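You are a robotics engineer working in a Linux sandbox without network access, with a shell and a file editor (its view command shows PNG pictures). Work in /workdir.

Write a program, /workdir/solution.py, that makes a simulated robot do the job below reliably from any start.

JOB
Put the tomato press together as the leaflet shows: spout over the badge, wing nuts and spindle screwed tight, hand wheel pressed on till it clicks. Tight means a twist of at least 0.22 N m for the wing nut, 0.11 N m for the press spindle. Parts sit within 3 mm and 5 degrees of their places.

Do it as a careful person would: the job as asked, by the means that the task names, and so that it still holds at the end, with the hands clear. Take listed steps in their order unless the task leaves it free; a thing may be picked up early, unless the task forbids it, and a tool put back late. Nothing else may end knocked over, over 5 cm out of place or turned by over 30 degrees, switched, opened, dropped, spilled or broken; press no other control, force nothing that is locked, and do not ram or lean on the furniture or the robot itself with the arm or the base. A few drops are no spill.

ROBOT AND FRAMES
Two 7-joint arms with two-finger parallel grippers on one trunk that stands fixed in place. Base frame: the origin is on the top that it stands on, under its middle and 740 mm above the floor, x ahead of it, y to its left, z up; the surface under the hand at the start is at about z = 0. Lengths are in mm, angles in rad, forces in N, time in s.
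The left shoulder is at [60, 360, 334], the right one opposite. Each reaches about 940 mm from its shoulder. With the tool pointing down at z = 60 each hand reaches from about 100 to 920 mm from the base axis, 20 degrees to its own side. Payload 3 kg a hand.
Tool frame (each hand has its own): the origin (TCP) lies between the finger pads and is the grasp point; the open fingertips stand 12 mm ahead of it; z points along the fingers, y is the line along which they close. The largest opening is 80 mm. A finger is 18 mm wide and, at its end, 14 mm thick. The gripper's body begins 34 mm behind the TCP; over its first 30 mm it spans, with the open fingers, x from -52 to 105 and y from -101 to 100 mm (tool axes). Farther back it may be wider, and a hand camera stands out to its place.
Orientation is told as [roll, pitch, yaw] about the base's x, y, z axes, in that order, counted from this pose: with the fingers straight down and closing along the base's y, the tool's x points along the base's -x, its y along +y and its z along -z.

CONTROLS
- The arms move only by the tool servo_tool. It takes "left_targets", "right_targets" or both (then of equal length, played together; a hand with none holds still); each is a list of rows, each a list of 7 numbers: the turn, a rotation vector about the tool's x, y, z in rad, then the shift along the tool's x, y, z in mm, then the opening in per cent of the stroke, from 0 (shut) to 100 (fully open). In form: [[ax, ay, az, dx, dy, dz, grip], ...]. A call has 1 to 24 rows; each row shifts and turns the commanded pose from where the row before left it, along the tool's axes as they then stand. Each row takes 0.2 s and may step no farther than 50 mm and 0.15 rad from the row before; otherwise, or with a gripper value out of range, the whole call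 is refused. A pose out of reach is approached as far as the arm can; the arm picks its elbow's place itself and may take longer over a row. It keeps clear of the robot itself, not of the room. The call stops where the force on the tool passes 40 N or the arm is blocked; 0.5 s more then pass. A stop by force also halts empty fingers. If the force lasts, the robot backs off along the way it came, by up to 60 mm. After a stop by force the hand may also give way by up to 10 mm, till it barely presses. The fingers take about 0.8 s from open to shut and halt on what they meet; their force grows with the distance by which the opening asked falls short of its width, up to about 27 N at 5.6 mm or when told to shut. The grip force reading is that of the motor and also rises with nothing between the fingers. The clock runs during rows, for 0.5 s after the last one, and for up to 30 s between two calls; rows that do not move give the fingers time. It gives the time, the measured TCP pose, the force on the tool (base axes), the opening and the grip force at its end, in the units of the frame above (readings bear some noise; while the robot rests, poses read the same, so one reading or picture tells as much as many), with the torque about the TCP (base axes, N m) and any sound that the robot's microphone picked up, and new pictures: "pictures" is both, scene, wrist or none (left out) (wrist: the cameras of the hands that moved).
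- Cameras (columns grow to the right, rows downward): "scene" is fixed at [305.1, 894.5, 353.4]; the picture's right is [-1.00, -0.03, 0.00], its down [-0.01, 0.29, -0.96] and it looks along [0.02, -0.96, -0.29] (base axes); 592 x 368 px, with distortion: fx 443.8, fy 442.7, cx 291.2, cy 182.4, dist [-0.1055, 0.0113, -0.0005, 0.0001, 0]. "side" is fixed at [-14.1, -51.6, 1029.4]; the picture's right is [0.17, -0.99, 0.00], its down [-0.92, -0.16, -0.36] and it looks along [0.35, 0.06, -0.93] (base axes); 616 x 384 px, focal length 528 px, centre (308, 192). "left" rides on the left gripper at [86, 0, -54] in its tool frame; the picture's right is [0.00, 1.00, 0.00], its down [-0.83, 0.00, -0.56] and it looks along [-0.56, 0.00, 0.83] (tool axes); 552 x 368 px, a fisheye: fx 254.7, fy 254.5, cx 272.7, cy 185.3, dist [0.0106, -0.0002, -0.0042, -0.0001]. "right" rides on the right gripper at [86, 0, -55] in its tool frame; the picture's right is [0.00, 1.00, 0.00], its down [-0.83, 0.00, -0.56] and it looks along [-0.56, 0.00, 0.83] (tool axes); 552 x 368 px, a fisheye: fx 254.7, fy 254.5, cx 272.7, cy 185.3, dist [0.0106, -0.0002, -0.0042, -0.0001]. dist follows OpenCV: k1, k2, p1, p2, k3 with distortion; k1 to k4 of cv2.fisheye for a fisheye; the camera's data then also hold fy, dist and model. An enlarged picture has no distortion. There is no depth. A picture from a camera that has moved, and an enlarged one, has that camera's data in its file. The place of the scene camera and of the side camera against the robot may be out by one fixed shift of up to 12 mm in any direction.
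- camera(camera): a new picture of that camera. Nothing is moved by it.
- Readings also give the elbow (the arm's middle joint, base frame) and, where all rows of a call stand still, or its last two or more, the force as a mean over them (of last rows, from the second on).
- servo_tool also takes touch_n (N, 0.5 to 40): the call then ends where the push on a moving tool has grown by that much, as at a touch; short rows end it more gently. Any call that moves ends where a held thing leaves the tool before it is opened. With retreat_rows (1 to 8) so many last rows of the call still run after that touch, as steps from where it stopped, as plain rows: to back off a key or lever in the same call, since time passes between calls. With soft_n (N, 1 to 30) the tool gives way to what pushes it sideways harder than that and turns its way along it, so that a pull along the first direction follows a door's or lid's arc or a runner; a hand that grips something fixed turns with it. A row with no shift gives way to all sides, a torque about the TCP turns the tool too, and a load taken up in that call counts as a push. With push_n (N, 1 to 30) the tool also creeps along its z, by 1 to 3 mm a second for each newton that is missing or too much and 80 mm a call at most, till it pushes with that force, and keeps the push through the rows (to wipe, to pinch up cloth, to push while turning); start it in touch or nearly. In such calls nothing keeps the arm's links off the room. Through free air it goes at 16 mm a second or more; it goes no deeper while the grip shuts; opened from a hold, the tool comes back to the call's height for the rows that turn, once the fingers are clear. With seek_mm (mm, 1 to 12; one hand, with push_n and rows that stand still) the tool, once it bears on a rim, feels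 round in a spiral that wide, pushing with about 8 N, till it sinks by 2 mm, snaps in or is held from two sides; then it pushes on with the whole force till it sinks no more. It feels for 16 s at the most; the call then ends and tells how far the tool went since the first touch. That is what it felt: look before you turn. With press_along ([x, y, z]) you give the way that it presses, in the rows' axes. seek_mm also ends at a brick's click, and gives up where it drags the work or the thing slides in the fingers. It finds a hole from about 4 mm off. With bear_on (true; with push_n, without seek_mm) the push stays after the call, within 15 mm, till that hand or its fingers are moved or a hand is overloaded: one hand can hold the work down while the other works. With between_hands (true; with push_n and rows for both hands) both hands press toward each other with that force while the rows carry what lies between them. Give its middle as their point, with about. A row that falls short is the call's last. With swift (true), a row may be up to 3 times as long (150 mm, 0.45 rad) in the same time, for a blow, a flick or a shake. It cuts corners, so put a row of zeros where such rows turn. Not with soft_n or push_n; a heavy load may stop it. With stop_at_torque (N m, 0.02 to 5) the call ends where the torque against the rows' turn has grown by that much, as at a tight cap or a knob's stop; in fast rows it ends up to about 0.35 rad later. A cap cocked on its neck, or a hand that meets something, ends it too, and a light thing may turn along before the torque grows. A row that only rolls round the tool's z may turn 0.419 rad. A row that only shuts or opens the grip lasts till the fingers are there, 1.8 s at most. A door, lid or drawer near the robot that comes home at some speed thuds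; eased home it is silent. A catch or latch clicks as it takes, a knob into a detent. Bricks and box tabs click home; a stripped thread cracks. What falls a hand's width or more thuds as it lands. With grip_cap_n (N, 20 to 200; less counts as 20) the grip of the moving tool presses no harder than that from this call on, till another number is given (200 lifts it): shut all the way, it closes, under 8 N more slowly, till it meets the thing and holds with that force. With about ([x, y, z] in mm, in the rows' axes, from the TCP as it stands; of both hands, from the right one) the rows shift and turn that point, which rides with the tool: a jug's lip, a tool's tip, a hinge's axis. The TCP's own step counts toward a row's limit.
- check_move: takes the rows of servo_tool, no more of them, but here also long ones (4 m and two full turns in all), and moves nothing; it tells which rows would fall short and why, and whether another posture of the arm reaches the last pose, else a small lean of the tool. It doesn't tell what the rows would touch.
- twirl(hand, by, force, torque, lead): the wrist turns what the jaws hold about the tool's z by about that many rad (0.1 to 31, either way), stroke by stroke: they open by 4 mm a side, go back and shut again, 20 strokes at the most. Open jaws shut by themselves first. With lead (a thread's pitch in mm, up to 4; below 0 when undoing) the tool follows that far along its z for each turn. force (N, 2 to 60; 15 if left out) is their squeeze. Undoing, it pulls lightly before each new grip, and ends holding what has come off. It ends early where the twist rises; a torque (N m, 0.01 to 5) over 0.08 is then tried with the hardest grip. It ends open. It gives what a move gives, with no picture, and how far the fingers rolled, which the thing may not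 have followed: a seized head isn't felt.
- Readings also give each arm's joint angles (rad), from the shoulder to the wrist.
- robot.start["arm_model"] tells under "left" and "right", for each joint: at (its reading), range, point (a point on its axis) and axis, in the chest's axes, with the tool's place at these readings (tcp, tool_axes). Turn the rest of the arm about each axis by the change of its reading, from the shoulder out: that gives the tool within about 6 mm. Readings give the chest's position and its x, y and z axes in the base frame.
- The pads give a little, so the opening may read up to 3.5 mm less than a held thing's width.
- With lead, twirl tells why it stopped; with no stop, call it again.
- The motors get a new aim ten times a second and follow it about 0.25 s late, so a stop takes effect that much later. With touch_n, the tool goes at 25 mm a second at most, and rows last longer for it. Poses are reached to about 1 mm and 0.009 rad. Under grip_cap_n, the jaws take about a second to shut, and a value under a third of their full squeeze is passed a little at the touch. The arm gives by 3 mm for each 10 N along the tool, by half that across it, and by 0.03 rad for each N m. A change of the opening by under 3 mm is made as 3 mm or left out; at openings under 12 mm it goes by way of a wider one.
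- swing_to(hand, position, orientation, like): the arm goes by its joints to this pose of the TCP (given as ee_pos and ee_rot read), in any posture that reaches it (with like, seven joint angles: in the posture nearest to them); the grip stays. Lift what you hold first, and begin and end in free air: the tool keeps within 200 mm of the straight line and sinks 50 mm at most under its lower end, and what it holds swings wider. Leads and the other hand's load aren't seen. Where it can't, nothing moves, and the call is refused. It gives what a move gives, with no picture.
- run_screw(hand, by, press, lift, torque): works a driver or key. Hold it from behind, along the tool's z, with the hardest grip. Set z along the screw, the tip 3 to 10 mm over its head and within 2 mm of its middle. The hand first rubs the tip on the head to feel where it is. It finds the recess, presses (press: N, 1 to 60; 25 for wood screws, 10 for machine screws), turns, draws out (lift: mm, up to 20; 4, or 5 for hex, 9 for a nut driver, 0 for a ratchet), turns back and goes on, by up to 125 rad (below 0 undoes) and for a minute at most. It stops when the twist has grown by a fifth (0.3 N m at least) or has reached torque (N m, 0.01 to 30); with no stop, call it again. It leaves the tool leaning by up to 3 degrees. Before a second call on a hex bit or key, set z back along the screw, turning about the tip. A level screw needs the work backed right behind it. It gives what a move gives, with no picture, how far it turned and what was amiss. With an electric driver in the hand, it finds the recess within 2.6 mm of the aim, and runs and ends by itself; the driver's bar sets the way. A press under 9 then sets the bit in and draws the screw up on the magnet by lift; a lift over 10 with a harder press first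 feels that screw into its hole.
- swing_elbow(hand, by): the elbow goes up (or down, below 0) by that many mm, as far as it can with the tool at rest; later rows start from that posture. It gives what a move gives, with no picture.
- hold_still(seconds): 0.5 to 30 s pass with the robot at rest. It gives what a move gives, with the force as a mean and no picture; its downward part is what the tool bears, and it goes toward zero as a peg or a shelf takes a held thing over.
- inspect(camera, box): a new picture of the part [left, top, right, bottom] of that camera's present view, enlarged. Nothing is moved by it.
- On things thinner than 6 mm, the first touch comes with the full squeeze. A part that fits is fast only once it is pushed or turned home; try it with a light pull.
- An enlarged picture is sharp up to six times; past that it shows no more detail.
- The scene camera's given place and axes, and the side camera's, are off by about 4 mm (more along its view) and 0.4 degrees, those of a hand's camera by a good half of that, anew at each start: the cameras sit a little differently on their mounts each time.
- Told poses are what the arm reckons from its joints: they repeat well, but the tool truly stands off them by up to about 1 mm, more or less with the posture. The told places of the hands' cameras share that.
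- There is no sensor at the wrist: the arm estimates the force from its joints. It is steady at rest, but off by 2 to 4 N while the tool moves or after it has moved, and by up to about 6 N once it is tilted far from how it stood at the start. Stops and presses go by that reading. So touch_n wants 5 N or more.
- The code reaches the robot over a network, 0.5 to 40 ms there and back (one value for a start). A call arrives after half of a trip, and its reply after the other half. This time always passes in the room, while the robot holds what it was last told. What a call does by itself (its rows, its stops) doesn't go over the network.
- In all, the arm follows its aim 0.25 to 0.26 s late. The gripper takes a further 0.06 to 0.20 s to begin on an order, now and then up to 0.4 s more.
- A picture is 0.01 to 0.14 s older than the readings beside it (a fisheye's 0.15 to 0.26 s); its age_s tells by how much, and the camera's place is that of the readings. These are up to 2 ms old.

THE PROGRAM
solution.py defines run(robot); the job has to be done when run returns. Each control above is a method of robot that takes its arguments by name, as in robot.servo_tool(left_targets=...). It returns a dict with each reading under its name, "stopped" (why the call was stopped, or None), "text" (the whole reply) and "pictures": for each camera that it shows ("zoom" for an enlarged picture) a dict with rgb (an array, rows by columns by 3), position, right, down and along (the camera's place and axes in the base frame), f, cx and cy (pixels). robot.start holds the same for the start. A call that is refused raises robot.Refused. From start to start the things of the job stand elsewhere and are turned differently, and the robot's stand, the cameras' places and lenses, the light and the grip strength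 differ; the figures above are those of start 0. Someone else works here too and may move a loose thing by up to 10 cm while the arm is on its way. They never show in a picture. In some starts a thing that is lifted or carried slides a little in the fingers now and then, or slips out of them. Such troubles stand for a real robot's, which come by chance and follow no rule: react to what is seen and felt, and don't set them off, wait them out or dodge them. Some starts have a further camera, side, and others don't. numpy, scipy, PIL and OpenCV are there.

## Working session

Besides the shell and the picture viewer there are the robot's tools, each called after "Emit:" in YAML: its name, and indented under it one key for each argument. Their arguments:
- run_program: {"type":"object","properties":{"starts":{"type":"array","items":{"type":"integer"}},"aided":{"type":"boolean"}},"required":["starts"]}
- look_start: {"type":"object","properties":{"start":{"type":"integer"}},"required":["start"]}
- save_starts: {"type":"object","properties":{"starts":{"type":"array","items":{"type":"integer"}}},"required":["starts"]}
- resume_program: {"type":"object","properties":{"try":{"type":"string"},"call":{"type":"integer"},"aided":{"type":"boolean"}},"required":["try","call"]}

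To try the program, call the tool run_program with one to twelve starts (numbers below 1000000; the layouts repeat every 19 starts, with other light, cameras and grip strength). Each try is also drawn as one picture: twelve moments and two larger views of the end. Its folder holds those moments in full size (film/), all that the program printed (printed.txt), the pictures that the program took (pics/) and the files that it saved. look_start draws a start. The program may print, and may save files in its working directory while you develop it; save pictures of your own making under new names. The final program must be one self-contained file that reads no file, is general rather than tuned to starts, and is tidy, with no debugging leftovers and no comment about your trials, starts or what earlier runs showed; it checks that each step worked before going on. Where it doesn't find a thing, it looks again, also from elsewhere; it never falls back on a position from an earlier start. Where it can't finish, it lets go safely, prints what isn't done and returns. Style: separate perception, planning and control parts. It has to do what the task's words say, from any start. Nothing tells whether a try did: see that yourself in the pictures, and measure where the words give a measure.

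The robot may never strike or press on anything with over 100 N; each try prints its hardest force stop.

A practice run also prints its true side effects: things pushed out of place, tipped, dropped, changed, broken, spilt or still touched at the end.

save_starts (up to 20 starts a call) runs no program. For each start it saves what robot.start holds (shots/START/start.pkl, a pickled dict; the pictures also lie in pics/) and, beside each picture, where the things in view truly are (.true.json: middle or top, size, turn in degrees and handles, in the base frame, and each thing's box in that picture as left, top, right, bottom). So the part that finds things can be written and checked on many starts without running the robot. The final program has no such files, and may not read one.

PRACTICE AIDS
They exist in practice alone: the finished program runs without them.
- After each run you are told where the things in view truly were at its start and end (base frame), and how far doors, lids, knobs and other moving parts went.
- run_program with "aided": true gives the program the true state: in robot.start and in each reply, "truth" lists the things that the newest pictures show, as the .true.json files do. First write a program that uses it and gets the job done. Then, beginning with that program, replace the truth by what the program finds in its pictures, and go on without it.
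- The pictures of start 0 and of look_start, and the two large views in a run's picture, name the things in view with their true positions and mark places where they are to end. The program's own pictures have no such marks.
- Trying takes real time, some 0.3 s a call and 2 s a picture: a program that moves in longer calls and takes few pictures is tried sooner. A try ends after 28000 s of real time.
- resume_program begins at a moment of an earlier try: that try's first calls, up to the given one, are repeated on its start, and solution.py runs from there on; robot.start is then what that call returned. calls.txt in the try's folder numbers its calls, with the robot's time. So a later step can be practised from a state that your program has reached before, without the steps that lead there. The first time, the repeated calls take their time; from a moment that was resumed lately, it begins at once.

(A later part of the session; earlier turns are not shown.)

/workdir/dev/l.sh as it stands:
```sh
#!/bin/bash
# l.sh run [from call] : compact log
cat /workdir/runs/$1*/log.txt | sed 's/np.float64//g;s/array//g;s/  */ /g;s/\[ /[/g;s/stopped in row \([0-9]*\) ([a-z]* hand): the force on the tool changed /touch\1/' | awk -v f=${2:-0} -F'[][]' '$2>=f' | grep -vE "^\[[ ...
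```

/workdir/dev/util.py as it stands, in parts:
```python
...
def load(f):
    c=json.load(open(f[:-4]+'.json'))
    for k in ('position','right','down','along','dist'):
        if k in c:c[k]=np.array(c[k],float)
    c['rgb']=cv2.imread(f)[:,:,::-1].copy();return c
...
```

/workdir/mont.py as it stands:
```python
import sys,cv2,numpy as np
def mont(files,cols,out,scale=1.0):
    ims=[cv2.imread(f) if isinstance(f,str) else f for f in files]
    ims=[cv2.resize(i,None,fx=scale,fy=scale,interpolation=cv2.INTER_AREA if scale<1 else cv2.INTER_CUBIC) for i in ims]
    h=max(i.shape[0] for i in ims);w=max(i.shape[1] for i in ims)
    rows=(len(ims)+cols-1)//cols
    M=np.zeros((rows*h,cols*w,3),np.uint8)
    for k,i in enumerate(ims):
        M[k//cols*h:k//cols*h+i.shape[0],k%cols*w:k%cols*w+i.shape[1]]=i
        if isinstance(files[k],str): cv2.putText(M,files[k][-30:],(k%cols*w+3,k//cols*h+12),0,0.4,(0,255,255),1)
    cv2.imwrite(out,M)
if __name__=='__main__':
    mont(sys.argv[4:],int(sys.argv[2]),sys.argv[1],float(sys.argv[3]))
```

```bash
cd /workdir && W=130 dev/l.sh 039_start50 60 | awk -F'[][]' '$2<700' | grep -E "CHECK|press |support|TRUTH press base|centre|inserted|TROUBLE|=====" | grep -v "TRUTH press [cs]" | head -70; for k in "juice basin" "draining" "pierced" "pressing" "thrust"; do grep "TRUTH $k" runs/039_start50/log.txt | awk -F'[][]' '$2<740' | tail -1; done
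```

```text
[94] press [230.23 60.13 -0.01] 1.547 moved [-1.63 -0.33 -0.01] 0.684
[94] support base [230.16 60.15 -0.65] moved [-0.07 0.01 -0.64] 0.692
[104] inserted [0.28 -0.94 -0.61] [0.80 -1.20 -0.90] [0.17 0.11 0.31]
[119] press [231.39 61.32 -0.01] 1.546 moved [1.23 1.18 0.64] 0.734
[119] CHECK basin [-1.64 -0.06 -0.74] -0.002 -0.735
[119] ===== disc left [207.74 413.31 18.85] 45.001 23.600 2.764 [231.39 61.32 21.99] 0.000 35.600 35.600 0.000
[149] press [231.90 59.79 -0.01] 1.546 moved [0.51 -1.53 -0.00] 0.703
[149] support basin [231.69 59.73 17.33] moved [-0.21 -0.06 -0.66] 0.766
[154] inserted [-0.15 -0.02 -0.42] [2.00 -1.00 0.30] [0.07 0.16 0.35]
[168] press [231.66 59.98 -0.02] 1.556 moved [-0.24 0.19 -0.01] 0.642
[168] CHECK disc [-0.32 -0.23 0.29] -1.549 0.293
[168] ===== drum right [365.23 254.28 41.00] 0.256 3.000 0.805 [231.45 59.92 21.98] 0.000 15.000 15.000 0.000
[182] ===== drum right [342.80 273.16 41.00] 0.256 3.000 0.860 [231.45 59.92 21.98] 0.000 15.000 15.000 0.000
[213] press [232.12 57.65 -0.03] 1.551 moved [0.45 -2.33 -0.01] 0.663
[213] support disc [232.08 57.75 21.01] moved [0.18 0.16 -0.30] 0.683
[215] ===== drum right held 0.419 4.000 0.156 [232.08 57.75 21.97] 0.000 4.000 16.000 0.000
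[224] press [232.07 57.57 -0.02] 1.547 moved [-0.05 -0.07 0.02] 0.589
[224] support disc [232.15 57.56 20.90] moved [0.11 -0.12 -0.12] 0.540
[229] inserted [0.05 0.27 -2.41] [0.10 -1.20 -0.10] [0.07 0.03 0.32]
[229] centre [-0.13 -0.25 -0.00]
[240] press [232.60 57.12 -0.00] 1.547 moved [0.53 -0.45 0.01] 0.549
[240] CHECK drum [-1.67 -1.22 -0.61] -3.054 -0.607
[240] ===== plate right [220.74 259.51 40.00] 15.002 23.600 1.070 [233.78 55.43 44.00] 0.000 35.600 35.600 0.000
[269] press [233.56 59.35 -0.01] 1.536 moved [0.97 2.23 -0.01] 0.604
[269] support drum [234.84 57.40 21.33] moved [0.12 -0.24 -0.66] 0.741
[280] inserted [-0.38 -0.11 0.54] [-0.80 -0.10 0.40] [0.10 -0.08 0.25]
[280] centre [-0.90 2.07 -0.00]
[294] press [233.11 59.92 -0.00] 1.533 moved [-0.45 0.57 0.01] 0.601
[294] CHECK plate [-1.01 -0.25 -0.24] 2.912 -0.239
[294] ===== button left [188.38 -260.47 14.90] 15.002 24 2.089 [233.32 58.90 100.00] 0.000 36.000 36.000 0.000
[306] TROUBLE the left arm finds no way to where it is needed
[337] ===== button left [188.36 -260.55 14.90] 15.002 24 2.102 [231.88 59.73 100.00] 0.000 36.000 36.000 0.000
[348] TROUBLE the left arm finds no way to where it is needed
[379] ===== button left [188.27 -260.69 14.90] 15.002 24 2.103 [232.01 59.49 100.00] 0.000 36.000 36.000 0.000
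[388] TROUBLE the left arm finds no way to where it is needed
[419] ===== button left [188.36 -260.58 14.90] 15.002 24 2.137 [232.15 59.61 100.00] 0.000 36.000 36.000 0.000
[428] TROUBLE the left arm finds no way to where it is needed
[460] ===== button left [188.33 -260.49 14.90] 15.002 24 2.251 [232.10 59.50 100.00] 0.000 36.000 36.000 0.000
[467] TROUBLE the left arm finds no way to where it is needed
[498] ===== button left [188.27 -260.37 14.90] 15.002 24 2.263 [231.94 59.82 100.00] 0.000 36.000 36.000 0.000
[530] press [230.55 58.17 -0.02] 1.546 moved [-1.17 -2.67 -0.02] 0.724
[530] support plate [230.78 57.32 43.51] moved [0.00 0.17 -0.47] 0.788
[535] inserted [-0.38 -0.15 0.01] [2.20 -0.30 -0.70] [-0.04 0.28 0.23]
[546] press [230.54 57.96 -0.01] 1.550 moved [-0.01 -0.20 0.01] 0.785
[546] CHECK button [0.56 0.04 0.19] 0.629 0.186
[546] ===== sleeve right [311.46 -99.08 63.00] 0.256 20 1.813 [232.23 139.95 17.99] 0.000 32.000 32.000 0.000
[581] press [231.89 59.79 -0.00] 1.562 moved [1.35 1.82 0.01] 0.608
[581] support base [231.57 61.54 -0.03] moved [-0.32 1.75 -0.03] 0.744
[589] inserted [0.21 0.15 0.48] [0.00 -2.10 0.00] [0.24 0.09 0.24]
[603] press [231.63 57.97 0.00] 1.521 moved [0.06 -3.56 0.03] 0.605
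[603] CHECK sleeve [2.26 1.95 0.91] 3.141 inf
[603] ===== sleeve left [233.82 142.03 73.91] 50.000 20 1.694 [235.67 139.88 18.00] 0.000 32.000 32.000 0.000
[617] press [231.58 58.87 -0.00] 1.554 moved [-0.05 0.89 -0.00] 0.635
[633] press [231.65 59.04 -0.00] 1.550 moved [0.07 0.18 -0.00] 0.604
[633] support base [231.70 60.98 -0.48] moved [0.05 1.94 -0.48] 0.725
[643] inserted [0.56 -0.77 137.65] [1.30 -0.40 0.30] [-0.02 -0.08 0.29]
[652] press [231.49 59.07 -0.00] 1.550 moved [-0.21 -1.91 0.48] 0.661
[652] support base [231.49 61.16 -0.42] moved [-0.00 2.08 -0.42] 0.702
[659] inserted [0.76 -0.10 137.82] [2.30 0.00 0.00] [-0.08 0.02 0.27]
[668] press [231.55 59.09 -0.00] 1.552 moved [0.06 -2.07 0.42] 0.636
[668] support base [231.45 60.93 -0.40] moved [-0.10 1.85 -0.40] 0.677
[678] inserted [0.87 0.78 137.28] [2.40 -1.10 -1.20] [-0.10 0.07 0.14]
[679] TROUBLE the sleeve does not go into its place
[229]     TRUTH juice basin 243.000 58.000 31.000 89.000 0
[229]     TRUTH draining disc 232.000 58.000 33.000 0 0
[281]     TRUTH pierced drum 232.000 57.000 55.000 0 0
[283]     TRUTH pressing plate 231.000 58.000 76.000 0 0
[535]     TRUTH thrust button 231.000 57.000 107.000 0 0
```

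```bash
cd /workdir && cat > dev/off.py <<'E'
"""off.py runs...: last true offsets of the parts from the base's axis, in the base's frame"""
import sys,glob,re,math,numpy as np
for pat in sys.argv[1:]:
  for d in sorted(glob.glob('/workdir/runs/'+pat+'*')):
    T={};hist={}
    for l in open(d+'/log.txt'):
        m=re.match(r'\[(\d+)\]\s+TRUTH (\D+?) (-?[\d.]+) (-?[\d.]+) (-?[\d.]+) (\S+) (\S+)',l)
        if m: T.setdefault(m[2],[]).append([float(m[i]) for i in(3,4,5,6)]+[int(m[1])])
    import json
    B=T.get('press base')
    if not B:
        f=glob.glob(d+'/../../shots/%d/pics/*side.true.json'%(int(d.split('start')[1])%19))+glob.glob(d+'/../../shots/%d/pics/*scene.true.json'%(int(d.split('start')[1])%19))
        t=json.load(open(f[0]));t=t['things'] if isinstance(t,dict) else t
        b=next(x for x in t if x['name']=='press base');B=[[*b['centre'],b['yaw'],0]]
    b=B[-1];a=math.radians(b[3]);R=np.array([[math.cos(a),-math.sin(a)],[math.sin(a),math.cos(a)]]);o=np.array(b[:2])+R@[0,1.0];s=d[-11:]
    for k,v in T.items():
        if k=='press base': continue
        x=v[-1];p=R.T@(np.array(x[:2])-o)
        if k=='juice basin': c=math.radians(x[3]-b[3]);p+=12*np.array([-math.sin(c),math.cos(c)])
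        if k.split()[-1] in('washer','nut','sleeve'): continue
        if np.linalg.norm(p)<12: s+=' %s(%.1f %.1f%s)'%(k.split()[-1][:4],*p,' %d°'%(x[3]-b[3]) if 'basin' in k else '')
    print(s,'base moves',len(B))
E
python3 dev/off.py 037 038 039; grep -E "TRUTH (juice|drain|press base)" runs/039_start50/log.txt | awk -F'[][]' '$2>100 && $2<300' | cut -c1-70
```

```text
037_start38 basi(-0.9 -0.0 0°) disc(-1.8 0.3) drum(-2.8 0.5) plat(-2.8 0.5) butt(-2.8 0.5) cros(-0.8 0.2) base moves 1
037_start39 basi(0.9 -2.3 0°) disc(0.6 -2.9) drum(0.3 -2.0) plat(-0.0 -1.0) butt(-0.0 -1.0) cros(-1.0 -1.3) base moves 4
037_start41 basi(-1.0 -0.7 0°) disc(-2.2 -0.6) drum(-3.2 -0.8) plat(-3.2 -0.8) butt(-2.2 -0.6) cros(0.0 -1.0) base moves 1
037_start43 basi(1.3 -0.1 1°) disc(1.9 -0.4) drum(2.9 -0.1) plat(3.8 0.2) butt(3.8 0.2) cros(-0.3 -0.0) base moves 1
038_start46 basi(-0.2 -0.0 1°) disc(0.0 1.0) drum(0.0 1.0) plat(0.0 0.0) butt(0.0 0.0) cros(1.0 -0.0) base moves 1
038_start48 basi(-0.6 2.8 0°) disc(-1.7 2.8) drum(-0.5 2.0) plat(-0.2 -0.0) butt(-1.2 -0.2) cros(-0.3 1.0) base moves 1
038_start55 basi(0.4 0.0 0°) disc(1.0 -1.0) drum(1.0 -1.0) plat(1.0 -1.0) butt(1.0 -1.0) base moves 1
038_start57 basi(-2.1 0.2 1°) disc(-2.8 0.5) drum(-1.6 1.3) plat(-0.6 1.1) butt(-0.6 1.1) cros(0.2 -0.0) base moves 1
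039_start50 drum(0.0 -1.0) basi(-2.0 -1.0 0°) disc(-1.0 -1.0) plat(0.0 -1.0) butt(-1.0 -1.0) cros(0.0 -1.0) base moves 11
039_start53 basi(-1.5 0.8 -180°) disc(-1.0 1.6) drum(-0.1 1.2) plat(-1.4 0.7) base moves 1
039_start65 basi(-0.0 -1.0 0°) disc(-1.0 -2.0) drum(-1.0 -1.0) plat(-0.0 -1.0) butt(-0.0 -2.0) cros(0.0 0.0) spin(-0.0 -1.0) whee(-0.0 -1.0) base moves 1
039_start76 basi(-0.1 -0.2 1°) disc(-0.8 0.2) drum(-1.8 0.3) plat(0.2 -0.0) butt(-0.0 -1.0) spin(1.2 -0.2) cros(1.2 -0.2) whee(1.2 -0.2) base moves 1
[101]     TRUTH juice basin 242.000 60.000 44.000 88.000 0
[102]     TRUTH juice basin 243.000 59.000 45.000 89.000 0
[103]     TRUTH juice basin 243.000 59.000 36.000 89.000 0
[104]     TRUTH juice basin 243.000 59.000 31.000 89.000 0
[135]     TRUTH draining disc 206.000 415.000 31.000 0 0
[136]     TRUTH draining disc 206.000 415.000 63.000 0 0
[139]     TRUTH draining disc 206.000 415.000 193.000 0 0
[140]     TRUTH draining disc 230.000 61.000 209.000 0 0
[141]     TRUTH draining disc 231.000 61.000 139.000 0 0
[142]     TRUTH draining disc 301.000 21.000 139.000 0 0
[143]     TRUTH draining disc 300.000 21.000 139.000 0 0
[146]     TRUTH draining disc 300.000 101.000 139.000 0 0
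[149]     TRUTH draining disc 230.000 62.000 139.000 0 0
[152]     TRUTH draining disc 232.000 59.000 49.000 0 0
[153]     TRUTH draining disc 231.000 59.000 37.000 0 0
[154]     TRUTH draining disc 231.000 59.000 33.000 0 0
[229]     TRUTH juice basin 243.000 58.000 31.000 89.000 0
[229]     TRUTH draining disc 232.000 58.000 33.000 0 0
```

```bash
cd /workdir && for r in 038_start48 037_start39 038_start57; do echo $r; W=110 dev/l.sh $r 60 | awk '/===== button/{exit}1' | grep -E "CHECK|press |support|centre|inserted|TROUBLE|grip basin|TRUTH (juice basin .* 31.0|draining disc .* 33.0|pierced drum .* 55.0|pressing plate .* 76.0|press base)" | sed 's/\.000//g;s/ *TRUTH//' | cut -c1-90 | paste - - | cut -c1-180; done
```

```text
038_start48
[76] grip basin 9.100 [-0.23 0.71 0.96] [-0.00 -0.01 -0.00] 0.669	[90] press [324.35 112.21 -0.75] -1.749 moved [0.01 -0.82 -0.75] 0.715
[90] support base [324.35 112.21 -0.77] moved [-0.00 -0.00 -0.02] 0.715	[92] grip basin 9.100 [-0.17 0.76 0.97] [-0.01 -0.00 -0.00] 0.659
[101] juice basin 313 114 31 -100 0	[101] inserted [0.41 -0.80 0.10] [1.60 1.30 -0.80] [-0.16 0.25 0.02]
[112] press [324.36 112.52 -0.06] -1.746 moved [0.01 0.31 0.71] 0.664	[112] CHECK basin [0.01 1.38 0.70] -0.003 0.698
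[146] inserted [0.26 0.39 -1.47] [-0.80 -0.80 1.10] [0.07 -0.23 -0.01]	[196] press [323.61 112.22 -0.89] -1.749 moved [-0.75 -0.30 -0.82] 0.666
[196] support basin [325.07 111.95 17.90] moved [0.10 -0.01 0.09] 0.673	[207] draining disc 325 112 33 0 0
[207] inserted [0.54 0.36 -0.88] [1.20 -0.90 -0.50] [0.01 0.11 0.11]	[216] press [323.78 112.10 -1.37] -1.741 moved [0.17 -0.13 -0.49] 0.749
[216] CHECK disc [-0.52 0.41 -0.02] 0.573 -0.025	[248] press [324.18 112.26 -1.99] -1.749 moved [0.40 0.17 -0.61] 0.635
[248] support disc [326.11 112.59 20.48] moved [-0.01 0.16 -0.30] 0.517	[252] draining disc 325 113 33 0 0
[253] juice basin 314 115 31 -100 0	[253] draining disc 326 113 33 0 0
[253] pierced drum 327 113 55 0 0	[253] inserted [0.35 -0.51 -0.92] [0.30 0.40 -0.90] [-0.10 -0.09 0.03]
[253] centre [-2.28 0.19 -0.00]	[260] pierced drum 326 112 55 0 0
[271] press [324.72 112.51 -1.77] -1.752 moved [0.54 0.25 0.21] 0.550	[271] CHECK drum [-0.39 1.99 0.62] 0.007 0.617
[302] press [325.21 112.30 -1.72] -1.743 moved [0.49 -0.21 0.05] 0.675	[302] support drum [327.15 112.37 21.16] moved [-0.09 0.02 0.27] 0.778
[311] pressing plate 326 113 76 0 0	[311] inserted [0.35 0.20 0.79] [-0.10 -0.40 0.10] [0.07 0.05 -0.53]
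[311] centre [-2.29 -0.27 -0.00]	[312] pierced drum 325 112 55 0 0
[314] pressing plate 323 113 76 0 0	[325] press [325.06 112.34 -2.12] -1.743 moved [-0.15 0.03 -0.39] 0.653
[325] CHECK plate [0.16 -0.29 1.37] -2.535 1.372	[325] TROUBLE no way was found to take the button to its place
037_start39
[75] grip basin 9.200 [-0.17 -0.18 0.61] [0.01 -0.01 0.01] 0.628	[88] press [239.56 50.48 -0.65] 2.803 moved [-1.02 0.59 -0.65] 0.738
[88] support base [239.56 50.48 -0.66] moved [-0.00 0.00 -0.01] 0.738	[90] grip basin 9.200 [0.43 -0.22 1.10] [-0.00 -0.00 0.01] 0.600
[99] juice basin 244 63 31 161 0	[99] inserted [0.55 0.40 -0.35] [3.10 -0.70 0.80] [0.16 0.23 0.02]
[110] press [239.37 50.61 -0.65] 2.801 moved [-0.19 0.13 0.01] 0.678	[110] CHECK basin [0.64 -1.19 -0.03] -0.001 -0.032
[140] inserted [0.35 -0.65 -0.22] [1.90 0.20 1.80] [0.10 0.11 0.24]	[163] TROUBLE the left arm finds no way to where it is needed
[169] TROUBLE the left arm finds no way to where it is needed	[219] press [239.71 52.07 -0.56] 2.803 moved [-1.08 2.73 -0.56] 0.665
[219] support basin [239.53 53.34 17.78] moved [0.03 -0.08 0.38] 0.688	[227] draining disc 240 52 33 0 0
[227] inserted [0.05 0.01 -0.43] [1.90 -0.30 1.30] [0.12 0.07 0.03]	[236] press [239.19 52.14 -0.97] 2.807 moved [-0.52 0.07 -0.41] 0.702
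[236] CHECK disc [-0.12 -0.56 -0.12] 0.730 -0.117	[267] press [239.94 51.78 -0.77] 2.805 moved [0.75 -0.36 0.21] 0.666
[267] support disc [240.08 53.59 20.99] moved [0.03 0.06 -0.47] 0.615	[277] pierced drum 241 51 55 0 0
[277] inserted [0.11 -0.16 0.60] [2.00 0.90 1.50] [0.14 0.15 0.05]	[286] press [239.87 51.74 -0.67] 2.806 moved [-0.06 -0.05 0.10] 0.502
[286] CHECK drum [-0.04 0.93 0.69] 0.118 0.687	[301] TROUBLE the plate is not where it was
[377] press [239.08 52.97 -0.56] 2.805 moved [-1.60 3.79 -0.56] 0.663	[377] support drum [239.33 54.13 21.84] moved [-0.28 0.20 -0.05] 0.759
[388] pressing plate 241 51 76 0 1	[388] inserted [-0.35 0.47 -0.43] [0.00 -0.70 0.40] [-0.05 0.03 -0.04]
[389] pressing plate 241 51 76 0 0	[397] press [238.51 53.54 -1.69] 2.811 moved [-0.57 0.57 -1.13] 0.742
[397] CHECK plate [-0.55 1.16 0.55] -0.449 0.549	
038_start57
[75] grip basin 9.100 [-0.10 0.07 0.73] [-0.00 -0.00 -0.00] 0.705	[85] press [312.09 -15.26 -0.40] -2.961 moved [-0.11 0.77 -0.40] 0.694
[85] support base [312.09 -15.26 -0.41] moved [-0.00 -0.00 -0.00] 0.694	[87] grip basin 9.100 [0.06 -0.67 0.89] [-0.00 0.00 -0.00] 0.699
[90] juice basin 310 -3 31 -170 0	[90] inserted [0.70 0.54 -0.39] [-0.80 -1.40 -2.40] [0.01 0.01 0.23]
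[91] juice basin 310 -4 31 -170 0	[101] press [312.16 -15.44 -0.37] -2.959 moved [0.08 -0.18 0.03] 0.733
[101] CHECK basin [-0.44 -0.65 0.10] 0.001 0.102	[129] inserted [-0.09 -0.03 -0.31] [1.00 0.20 0.70] [0.03 0.23 0.22]
[160] TROUBLE the disc slipped out of the fingers	[223] press [311.60 -14.29 -0.72] -2.962 moved [-0.59 1.82 -0.72] 0.734
[223] support basin [311.91 -13.52 17.50] moved [-0.01 0.04 0.12] 0.752	[234] draining disc 313 -15 33 0 0
[234] inserted [0.23 0.66 -0.14] [0.40 -0.90 0.80] [0.13 0.24 0.11]	[243] press [311.69 -14.03 -0.53] -2.964 moved [0.09 0.26 0.20] 0.713
[243] CHECK disc [-0.70 0.12 0.19] -0.324 0.193	[263] TROUBLE the drum slipped out of the fingers
[326] press [313.11 -15.76 -0.69] -2.958 moved [0.36 -0.06 -0.69] 0.666	[326] support disc [314.30 -14.99 21.79] moved [0.17 -0.01 0.07] 0.656
[332] juice basin 312 -4 31 -169 0	[332] draining disc 315 -16 33 0 0
[332] pierced drum 316 -16 55 0 0	[332] inserted [0.38 0.29 -1.89] [0.60 -0.90 2.10] [0.10 0.25 0.19]
[332] centre [-1.57 -1.06 -0.00]	[333] pierced drum 314 -16 55 0 0
[339] pierced drum 314 -17 55 0 0	[350] press [314.33 -16.31 -0.06] -2.965 moved [1.23 -0.55 0.62] 0.591
[350] CHECK drum [-0.90 0.30 0.30] 2.314 0.300	[381] press [312.88 -16.80 -0.80] -2.978 moved [-1.45 -0.49 -0.74] 0.692
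[381] support drum [313.88 -16.88 21.80] moved [0.06 0.07 0.30] 0.782	[387] pressing plate 315 -17 76 0 0
[387] inserted [1.03 -0.44 -0.09] [1.10 0.30 -0.50] [0.01 -0.02 0.11]	[387] centre [-2.03 0.52 -0.00]
[394] pressing plate 313 -17 76 0 0	[405] press [312.85 -16.75 -1.11] -2.972 moved [-0.03 0.05 -0.30] 0.681
[405] CHECK plate [0.32 0.29 0.52] 2.424 0.519	
```

```bash
cd /workdir && sed -n '/^86[0-3] /p' runs/039_start50/moves.txt | cut -c1-260; cat runs/0[123][0-9]*/moves.txt | grep -o "stopped in row.*" | sed 's/row [0-9]*//;s/(left hand)\|(right hand)//' | cut -c1-50 | sort | uniq -c | sort -rn | head; grep -n "def joined" -A14 src/a_geometry.py; grep -n "\.seat\b" src/*.py | cut -c1-120; W=150 dev/l.sh 039_start76 60 | grep -B3 -A3 TROUBLE | cut -c1-150
```

```text
861 servo r 2 [218.80 -98.00 113.00] [-0.00 -0.26  1.05] [-0.65 -0.13  1.36  2.84 -1.93 -0.22  1.64] [ 1.10 -1.60 -0.20] 34.0   
862 servo r 4 [215.00 -95.70 113.20] [-0.00 -0.26  1.05] [-0.63 -0.13  1.35  2.85 -1.92 -0.22  1.64] [-0.20 -1.70  0.00] 34.0  stopped in row 3 (right hand): the arm was blocked (arm near the robot 
863 servo r 1 [215.10 -95.70 113.10] [-0.00 -0.26  1.05] [-0.63 -0.13  1.36  2.85 -1.92 -0.22  1.64] [-0.10 -1.60  0.00] 80.0   
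    168 stopped in  : the force on the tool changed by as 
     18 stopped in  : the held thing left the tool; the co
      2 stopped in  : the force on the tool passed its lim
      1 stopped in  : the arm was blocked (arm near the ro
247:def joined(pieces):
248-    """One shape out of several, each at its pose."""
249-    solids = []
250-    for shape, pose in pieces:
251-        for solid in map(copy.copy, shape.solids):
252-            solid.frame = pose @ solid.frame
253-            solids.append(solid)
254-    return Shape(*solids)
src/b_parts.py:54:        self.seat = np.eye(4)    # its pose on the base, once it is built in
src/e_ascene.py:22:        body.seat = inverse(self.built[0].pose) @ body.pose
src/e_ascene.py:26:        return joined((body.shape, body.seat) for body in self.built)
src/e_bsearch.py:163:        self.carried = [(body.shape, body.seat) for body in carried]
src/e_zgrasps.py:320:    return upright(scene.part(fit.mate).pose) @ shift(*fit.seat)
src/h_task.py:69:        note("CHECK", fit.kind, (inverse(self.scene.part(fit.mate).pose) @ body.pose)[:3, 3] - fit.seat
[68] examine basin [383.73 407.94 20.11] 0.000 moved [-16.62 43.81 -0.89] 0.000
[68] TROUBLE the basin is not where it was
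[101] basin [((0.68), ([415.00, 286.00, 18.00]), 0), ((0.3), ([410.00, 144.00, 21.00]), 0)]
[101] ===== basin left [414.74 286.30 21.00] 0.256 10 0.635 [312.50 -15.36 18.00] 0.000 22.000 22.000 0.000
[104] TRUTH napkin 319.000 575.000 13.000 0 None
--
[524] shut 32.000 [-1.50 -1.20 3.10]
[525] TRUTH press crossbar 431.000 -250.000 32.000 -90.000 0
[526] TRUTH press crossbar 428.000 -250.000 20.000 -90.000 0
[526] TROUBLE the crossbar slipped out of the fingers
[557] spindle [((0.53), ([324.00, -187.00, 19.00]), 90), ((0.2), ([310.00, 511.00, 13.00]), 76)]
[557] nut [((0.57), ([210.00, -335.00, 5.00]), 89), ((0.53), ([231.00, -292.00, 14.00]), 99), ((0.24), ([223.00, -327.00, 18.00]), 0)]
[557] ===== crossbar right [427.11 -249.34 20.00] 0.256 32 0.599 [312.20 -15.54 128.00] 0.000 44.000 44.000 0.000
--
[754] TRUTH wing nut 210.000 -335.000 20.000 -170.000 90
[755] TRUTH wing nut 210.000 -336.000 48.000 -170.000 92
[756] TRUTH wing nut 211.000 -336.000 8.000 173.000 90
[756] TROUBLE the nut slipped out of the fingers
[757] TROUBLE the right hand did not get where it was sent (stopped in row 1 (right hand): the held thing left the tool; the commanded pose is now the
[789] ===== nut left [229.84 -293.05 16.67] 90.000 10.500027 3.996 [305.00 -260.14 15.87] 1.571 32.500027 32.500027 0.000
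[801] examine nut [230.60 -292.47 14.74] 1.561 moved [0.76 0.59 -1.93] 0.813
[803] settle 1 [0.48 -0.33 0.69] 0.009
--
[1211] TRUTH wing nut 303.000 -250.000 81.000 -178.000 90
[1213] grip nut 39.300 [0.16 -1.01 0.71] [0.01 0.06 -0.00] 0.765
[1214] TRUTH wing nut 320.000 -240.000 15.000 -153.000 121
[1214] TROUBLE the nut slipped out of the fingers
[1245] spindle [((0.54), ([327.00, -186.00, 19.00]), 89), ((0.28), ([427.00, 571.00, 8.00]), 68)]
[1245] nut [((0.59), ([321.00, -239.00, 15.00]), 116), ((0.11), ([306.00, -249.00, 15.00]), 104)]
[1245] ===== nut right [320.62 -239.17 15.33] 85.842 41.261585 8.189 [450.40 -158.12 15.87] 1.571 53.261585 48.261585 6.000
--
[1781] touch 3.865 [-0.80 -0.80 0.40]
[1781] inserted [-0.01 -0.06 7.86] [-0.80 -0.80 0.40] [0.03 -0.31 0.14]
[1782] TRUTH hand wheel 312.000 -16.000 234.000 0 1
[1782] TROUBLE the wheel does not go into its place
[1783] TRUTH hand wheel 373.000 -220.000 348.000 0 6
[1787] TRUTH hand wheel 335.000 -175.000 347.000 0 6
[1788] TRUTH hand wheel 285.000 -132.000 348.000 0 15
```

```bash
cd /workdir && W=120 dev/l.sh 039_start76 1560 | grep -vE "settle|open |shut |down |TRUTH press (base|cross)" | sed 's/\.000//g;s/ *TRUTH//' | awk '/===== spindle/{p=1}p' | grep -vE "wheel [0-9]+ -?[0-9]+ [23][0-9][0-9] 0 [0-9][0-9]" | cut -c1-118 | head -130 | paste - - | cut -c1-230
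```

```text
[1579] ===== spindle left [362.55 -263.15 40.49] 0.256 23.600 1.391 [310.04 -13.57 142.65] 0 35.600 35.600 0	[1593] examine spindle [363.61 -261.22 42.00] 0 moved [1.05 1.93 1.51] 0.646
[1596] press spindle 363 -262 43 31 0	[1597] press spindle 363 -261 55 31 0
[1598] press spindle 363 -261 110 31 0	[1599] press spindle 363 -261 109 31 0
[1600] grip spindle 23.700 [-0.07 -1.02 -3.58] [0.00 -0.01 0.00] 0.751	[1600] ===== spindle left held 0.452 24.700 0.428 [310.04 -13.57 142.65] 0 24.700 36.700 0
[1601] press spindle 327 -135 137 122 8	[1602] press spindle 311 -13 220 -134 0
[1603] press spindle 351 -82 220 -135 0	[1604] press spindle 351 -82 221 -134 0
[1608] press [311.52 -15.21 -0.01] -2.962 moved [0.67 -1.57 -0.01] 0.673	[1608] support crossbar [311.57 -15.28 126.69] moved [0.86 -0.14 -2.94] 0.818
[1610] grip spindle 23.700 [-0.07 -0.03 -3.24] [-0.00 -0.01 0.00] 0.763	[1611] press spindle 312 -16 189 -134 1
[1612] press spindle 313 -16 189 -134 1	[1613] press spindle 313 -15 189 -134 1
[1615] press spindle 312 -16 179 -134 1	[1616] press spindle 312 -16 177 -134 1
[1617] press spindle 312 -16 170 -134 1	[1617] inserted [0.12 0.19 -2.87] [0.70 -0.80 1.20] [0.30 -0.09 0.05]
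[1618] press spindle 311 -16 161 46 0	[1618] twirl [311.30 -15.20 178.20] 37.700 {'stopped': None, 'fingers rolled': 9.425, 'strokes': 4}
[1620] press spindle 311 -16 159 -135 0	[1620] twirl [311.10 -15.50 174.40] 37.700 {'stopped': None, 'fingers rolled': 9.425, 'strokes': 4}
[1622] press spindle 311 -16 156 46 0	[1622] twirl [311.40 -15.60 170.50] 37.700 {'stopped': None, 'fingers rolled': 9.425, 'strokes': 4}
[1624] press spindle 311 -16 154 -133 0	[1624] twirl [311.00 -15.40 165.90] 37.700 {'stopped': None, 'fingers rolled': 9.425, 'strokes': 4}
[1626] press spindle 311 -16 153 9 0	[1626] twirl [311.20 -15.50 164.00] 37.700 {'stopped': 'the twist at the wrist rose to the torque asked for', 'fingers
[1637] press [311.21 -14.47 -0.00] -2.960 moved [-0.32 0.74 0.01] 0.795	[1637] examine spindle [311.03 -14.85 151.65] 0 moved [-0.57 0.60 0.46] 0.825
[1637] CHECK spindle [-0.24 -0.10 0.45] 1.388 0.447	[1637] ===== fasten spindle 0 right 0.426 [0.34 -0.07 0.62 2.63 0.08 0.57 -2.26]
[1647] press [311.44 -13.25 -0.01] -2.965 moved [0.23 1.22 -0.00] 0.759	[1647] examine spindle [311.15 -13.54 152.15] 0 moved [-0.10 1.17 0.95] 0.806
[1656] press spindle 311 -16 153 8 0	[1657] press spindle 311 -16 153 5 0
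[1658] tighten [0.06 0.21 0.25 0.46] 22.900	[1669] press [311.44 -13.34 -0.00] -2.967 moved [-0.00 -0.09 0.00] 0.742
[1669] examine spindle [311.16 -13.25 151.84] 0 moved [-0.16 0.04 0.64] 0.793	[1669] CHECK spindle [-0.12 0.16 0.63] -0.319 0.635
[1669] ===== wheel right [366.44 -372.22 20.55] 0.256 56 1.908 [311.47 -13.41 174.70] 0 68 68 0	[1684] examine wheel [367.78 -373.73 19.41] 0 moved [1.34 -1.51 -1.14] 0.767
[1688] hand wheel 367 -374 34 0 0	[1689] hand wheel 367 -374 68 0 0
[1691] grip wheel 54.600 [-0.01 -0.26 -0.80] [0.00 -0.02 -0.00] 0.795	[1692] hand wheel 367 -373 198 0 0
[1693] hand wheel 462 -255 199 0 16	[1697] hand wheel 312 -13 234 0 0
[1698] hand wheel 274 -36 235 0 0	[1699] hand wheel 274 -36 234 0 0
[1701] hand wheel 313 -13 235 0 0	[1702] hand wheel 289 25 234 0 0
[1705] press [311.36 -13.11 -0.01] -2.964 moved [-0.08 0.23 -0.00] 0.697	[1705] support spindle [310.74 -13.15 118.78] moved [-0.65 0.04 0.08] 0.699
[1707] grip wheel 54.600 [0.13 -1.90 -0.38] [0.00 -0.03 -0.00] 0.772	[1708] hand wheel 312 -15 204 0 2
[1710] hand wheel 312 -16 198 0 2	[1710] touch 3.692 [-1.20 -1.30 2.90]
[1710] inserted [0.03 -0.61 7.69] [-1.20 -1.30 2.90] [0.10 -0.29 0.07]	[1716] hand wheel 290 26 236 0 0
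[1717] hand wheel 290 25 236 0 0	[1719] press [311.65 -13.25 -0.01] -2.964 moved [0.29 -0.14 0.00] 0.693
[1719] support spindle [311.01 -13.29 118.85] moved [-0.02 -0.00 0.07] 0.713	[1721] grip wheel 54.600 [0.08 -2.31 -0.61] [0.00 -0.02 -0.00] 0.763
[1722] hand wheel 312 -17 204 0 1	[1723] hand wheel 312 -15 203 0 1
[1724] hand wheel 312 -16 203 0 1	[1725] hand wheel 312 -16 197 0 1
[1725] touch 3.753 [-1.50 -1.60 2.20]	[1725] inserted [-0.47 -0.07 7.77] [-1.50 -1.60 2.20] [0.14 -0.43 0.14]
[1726] hand wheel 313 -13 234 0 0	[1727] hand wheel 291 -52 234 0 0
[1731] hand wheel 274 10 234 0 0	[1734] press [311.39 -13.30 -0.00] -2.963 moved [-0.27 -0.05 0.00] 0.720
[1734] support spindle [310.98 -13.32 119.36] moved [0.24 0.02 0.50] 0.701	[1736] grip wheel 54.600 [0.03 -2.52 -0.69] [-0.00 -0.02 -0.00] 0.775
[1736] ===== wheel right held 1.672 55.600 0.252 [310.98 -13.32 175.36] 0 55.600 67.600 0	[1737] hand wheel 312 -16 235 0 1
[1738] hand wheel 273 -38 234 0 2	[1739] hand wheel 273 -38 234 0 1
[1742] hand wheel 289 23 235 0 1	[1745] hand wheel 312 -15 234 0 1
[1745] press [311.47 -13.40 -0.00] -2.963 moved [0.08 -0.10 -0.00] 0.694	[1745] support spindle [311.07 -13.42 119.48] moved [0.01 0.00 0.12] 0.719
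[1746] hand wheel 311 -15 234 0 1	[1747] grip wheel 54.300 [0.06 -2.06 -0.76] [0.00 -0.02 -0.00] 0.774
[1748] hand wheel 312 -16 204 0 1	[1749] hand wheel 313 -16 198 0 1
[1749] touch 4.071 [-0.20 -1.00 1.60]	[1750] hand wheel 312 -16 198 0 1
[1750] touch 3.671 [0.90 -1.10 0.40]	[1750] inserted [0.10 -0.40 7.68] [0.90 -1.10 0.40] [0.08 -0.14 0.07]
[1752] hand wheel 273 -38 235 0 1	[1753] hand wheel 274 -38 235 0 1
[1756] hand wheel 290 24 236 0 1	[1759] hand wheel 313 -16 235 0 1
[1759] press [311.25 -13.48 -0.00] -2.963 moved [-0.22 -0.08 0.00] 0.701	[1759] support spindle [310.97 -13.43 119.82] moved [0.12 0.07 0.34] 0.705
[1761] grip wheel 54.300 [0.11 -2.25 -0.59] [0.00 -0.03 -0.00] 0.779	[1762] hand wheel 312 -16 205 0 1
[1763] touch 2.964 [0.30 0.00 2.40]	[1763] inserted [-0.34 -0.13 6.96] [0.30 0.00 2.40] [-0.11 -0.24 0.13]
[1764] hand wheel 313 -17 234 0 1	[1765] hand wheel 273 -39 235 0 2
[1766] hand wheel 274 -39 235 0 1	[1768] hand wheel 314 -16 234 0 1
[1769] hand wheel 290 22 235 0 1	[1770] hand wheel 290 22 235 0 2
[1772] hand wheel 313 -17 234 0 2	[1772] press [311.47 -13.24 -0.00] -2.963 moved [0.22 0.23 -0.00] 0.698
[1772] support spindle [311.03 -13.20 119.48] moved [-0.15 -0.00 -0.34] 0.705	[1774] grip wheel 54.300 [0.08 -2.16 -0.55] [-0.00 -0.03 -0.00] 0.775
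[1776] hand wheel 312 -15 204 0 1	[1777] hand wheel 313 -15 205 0 1
[1778] hand wheel 313 -16 204 0 1	[1779] hand wheel 312 -15 205 0 1
[1781] hand wheel 312 -15 198 0 1	[1781] touch 3.865 [-0.80 -0.80 0.40]
[1781] inserted [-0.01 -0.06 7.86] [-0.80 -0.80 0.40] [0.03 -0.31 0.14]	[1782] hand wheel 312 -16 234 0 1
[1782] TROUBLE the wheel does not go into its place	[1783] hand wheel 373 -220 348 0 6
[1787] hand wheel 335 -175 347 0 6	[1796] hand wheel 379 -360 477 0 0
[1799] hand wheel 378 -360 477 0 0	[1811] ===== wheel right held 1.724 55.300 0.246 [311.63 -15.43 175.48] 0 55.300 67.300 0
```

```bash
cd /workdir && ls runs/039_start76/ | grep -E "^s[0-9]+_(1691|1707|1736|1705)" ; sed -n '/^17\(07\|08\|10\) /p' runs/039_start76/moves.txt | cut -c1-150; cat dev/mont.py | head -20; W=150 dev/l.sh 039_start76 1811 | grep -E "grip|support|inserted|push|pull|CHECK|touch"; W=150 dev/l.sh 039_start65 60 | grep -E "grip wheel|inserted|push|pull|CHECK wheel|TROUBLE|tighten|REPLY" | tail -22 | cut -c1-130
```

```text
s211_1691.jpg
s212_1705.jpg
s213_1705.jpg
s214_1707.jpg
s220_1736.jpg
1708 servo r 2 [310.70 -14.70 212.40] [ 0.00  0.03 -3.14] [ 0.34 -0.21  0.62  2.62  0.15  0.69 -2.31] [-0.20 -2.20  1.30] 54.6   
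1710 servo r 11 [310.50 -15.60 205.80] [ 0.00  0.03 -3.14] [ 0.34 -0.20  0.63  2.63  0.14  0.67 -2.30] [-1.20 -1.30  2.90] 54.6 {'touch_n': 7.0} stopp
[1822] support spindle [310.99 -13.28 119.33] moved [-0.07 -0.05 -0.15] 0.699
[1824] grip wheel 54.100 [0.04 -1.97 1.67] [-0.00 -0.03 -0.00] 0.767
[1826] touch 3.101 [-0.60 -0.30 1.20]
[1826] inserted [-0.34 -0.04 7.09] [-0.60 -0.30 1.20] [-0.09 -0.23 0.03]
[1835] support spindle [311.05 -13.39 119.58] moved [0.21 -0.04 0.25] 0.698
[1837] grip wheel 54.100 [0.03 -2.15 1.87] [-0.00 -0.02 -0.00] 0.772
[1839] touch 3.248 [-0.30 -1.70 1.40]
[1839] inserted [0.43 -0.18 7.25] [-0.30 -1.70 1.40] [0.16 -0.35 0.11]
[1848] support spindle [310.84 -13.36 119.00] moved [-0.27 0.01 -0.57] 0.700
[1850] grip wheel 53.800 [-0.02 -2.18 8.59] [-0.00 -0.03 -0.00] 0.795
[1859] support spindle [310.78 -13.35 119.16] moved [0.13 -0.06 0.16] 0.685
[1861] grip wheel 53.800 [0.01 -2.33 10.81] [-0.00 -0.02 -0.00] 0.795
[1865] inserted [0.10 -0.17 -1.07] [-0.50 -0.40 4.40] [0.02 -0.16 0.03]
[1866] push [311.10 -15.40 204.80] [-7.40 -8.40 24.90] snap
[1876] CHECK wheel [-0.14 -0.18 -0.25] -0.221 -0.245
[563] inserted [-0.07 0.55 1.55] [-0.10 0.00 0.10] [-0.24 -0.02 -0.22]
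[605] inserted [0.78 -0.07 -0.48] [-0.20 0.30 1.50] [-0.35 0.16 -0.06]
[671] tighten [-0.01 0.01 0.00 -0.01 -0.11 -0.11 -0.07 -0.02 0.04 0.04 0.11 0.05 -0.03 0.10 0.25 0.26 0.30 0.27 0.32 0.33 0.39 0.3
[717] inserted [0.10 0.33 0.98] [-0.20 1.10 3.60] [-0.18 0.19 -0.03]
[752] inserted [0.02 -0.29 -1.73] [-2.40 -2.80 2.80] [0.35 -0.06 -0.37]
[799] inserted [-0.38 -0.11 -1.22] [-0.90 0.40 -0.90] [0.20 0.00 0.24]
[859] tighten [-0.02 -0.05 -0.02 0.06 0.15 0.03 -0.04 -0.14 -0.14 -0.02 -0.08 -0.03 -0.06 0.07 0.11 0.14 0.21 0.16 0.30 0.34 0.39 
[911] inserted [0.18 0.11 -0.38] [0.10 -1.10 -0.70] [0.17 0.07 0.09]
[964] inserted [0.01 -0.37 1.91] [-2.80 -4.50 1.70] [0.42 -0.04 -0.66]
[1002] inserted [0.46 -0.01 -2.84] [-0.10 2.00 -2.70] [-0.19 0.29 -0.11]
[1042] tighten [0.20 0.41] 23.500
[1070] TROUBLE the right hand did not get where it was sent (stopped in row 2 (right hand): the held thing left the tool; the comm
[1071] TROUBLE the wheel slipped out of the fingers
[1120] grip wheel 55.000 [-1.32 -0.34 1.12] [-0.01 0.01 0.00] 0.574
[1135] grip wheel 55.000 [-2.20 -0.46 1.28] [-0.01 0.00 0.00] 0.677
[1146] grip wheel 55.000 [-2.26 -0.00 1.65] [-0.01 0.00 -0.00] 0.699
[1148] inserted [0.17 0.42 7.07] [0.10 -1.10 -1.40] [0.19 0.02 0.05]
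[1159] grip wheel 55.000 [-2.39 -0.27 1.58] [-0.02 0.00 -0.00] 0.672
[1164] inserted [-0.13 0.11 -1.35] [0.50 -1.60 4.80] [-0.04 0.07 0.30]
[1165] REPLY ['heard: snap']
[1165] push [286.00 65.20 198.60] [-1.80 -10.10 23.70] snap
[1175] CHECK wheel [-0.23 -0.14 -0.59] -0.839 -0.594cat: dev/mont.py: No such file or directory
```

```bash
cd /workdir && cat mont.py 2>/dev/null | head -12; ls dev | tr '\n' ' ' | cut -c1-900; python3 -c "
import cv2,numpy as np
ims=[cv2.imread('runs/039_start76/'+f) for f in ('s211_1691.jpg','s214_1707.jpg')]
ims=[cv2.resize(i,(700,int(700*i.shape[0]/i.shape[1]))) for i in ims];h=max(i.shape[0] for i in ims)
cv2.imwrite('/tmp/m.png',np.hstack([np.pad(i,((0,h-i.shape[0]),(0,0),(0,0))) for i in ims]))"
```

```text
import sys,cv2,numpy as np
def mont(files,cols,out,scale=1.0):
    ims=[cv2.imread(f) if isinstance(f,str) else f for f in files]
    ims=[cv2.resize(i,None,fx=scale,fy=scale,interpolation=cv2.INTER_AREA if scale<1 else cv2.INTER_CUBIC) for i in ims]
    h=max(i.shape[0] for i in ims);w=max(i.shape[1] for i in ims)
    rows=(len(ims)+cols-1)//cols
    M=np.zeros((rows*h,cols*w,3),np.uint8)
    for k,i in enumerate(ims):
        M[k//cols*h:k//cols*h+i.shape[0],k%cols*w:k%cols*w+i.shape[1]]=i
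        if isinstance(files[k],str): cv2.putText(M,files[k][-30:],(k%cols*w+3,k//cols*h+12),0,0.4,(0,255,255),1)
    cv2.imwrite(out,M)
if __name__=='__main__':
aid.py c1.py c2.py c3.py c4.py c5.py f1.py fake.py found21.pkl found23.pkl found25.pkl found26.pkl found28.pkl found30.pkl found32.pkl found33.pkl found35.pkl found36.pkl g1.py g2.py l.sh lib0.py log.py m1.py m2.py m3.py m4.py m5.py mk.py off.py p1.py p10.py p11.py p2.py p3.py p4.py p5.py p6.py p7.py p8.py p9.py par.sh poses.pkl q1.py q2.py q3.py q4.py r1.py s1.py s2.py s3.py slips.py st.py sub.py sv.py t.sh truth.py util.py v1.py v10.py v11.py v12.py v9.py vis.py x1.py x2.py x3.py x4.py x5.py x_probe.py y1.py y2.py y3.py y4.py y5.py z1.py z2.py z3.py z4.py z5.py 
```

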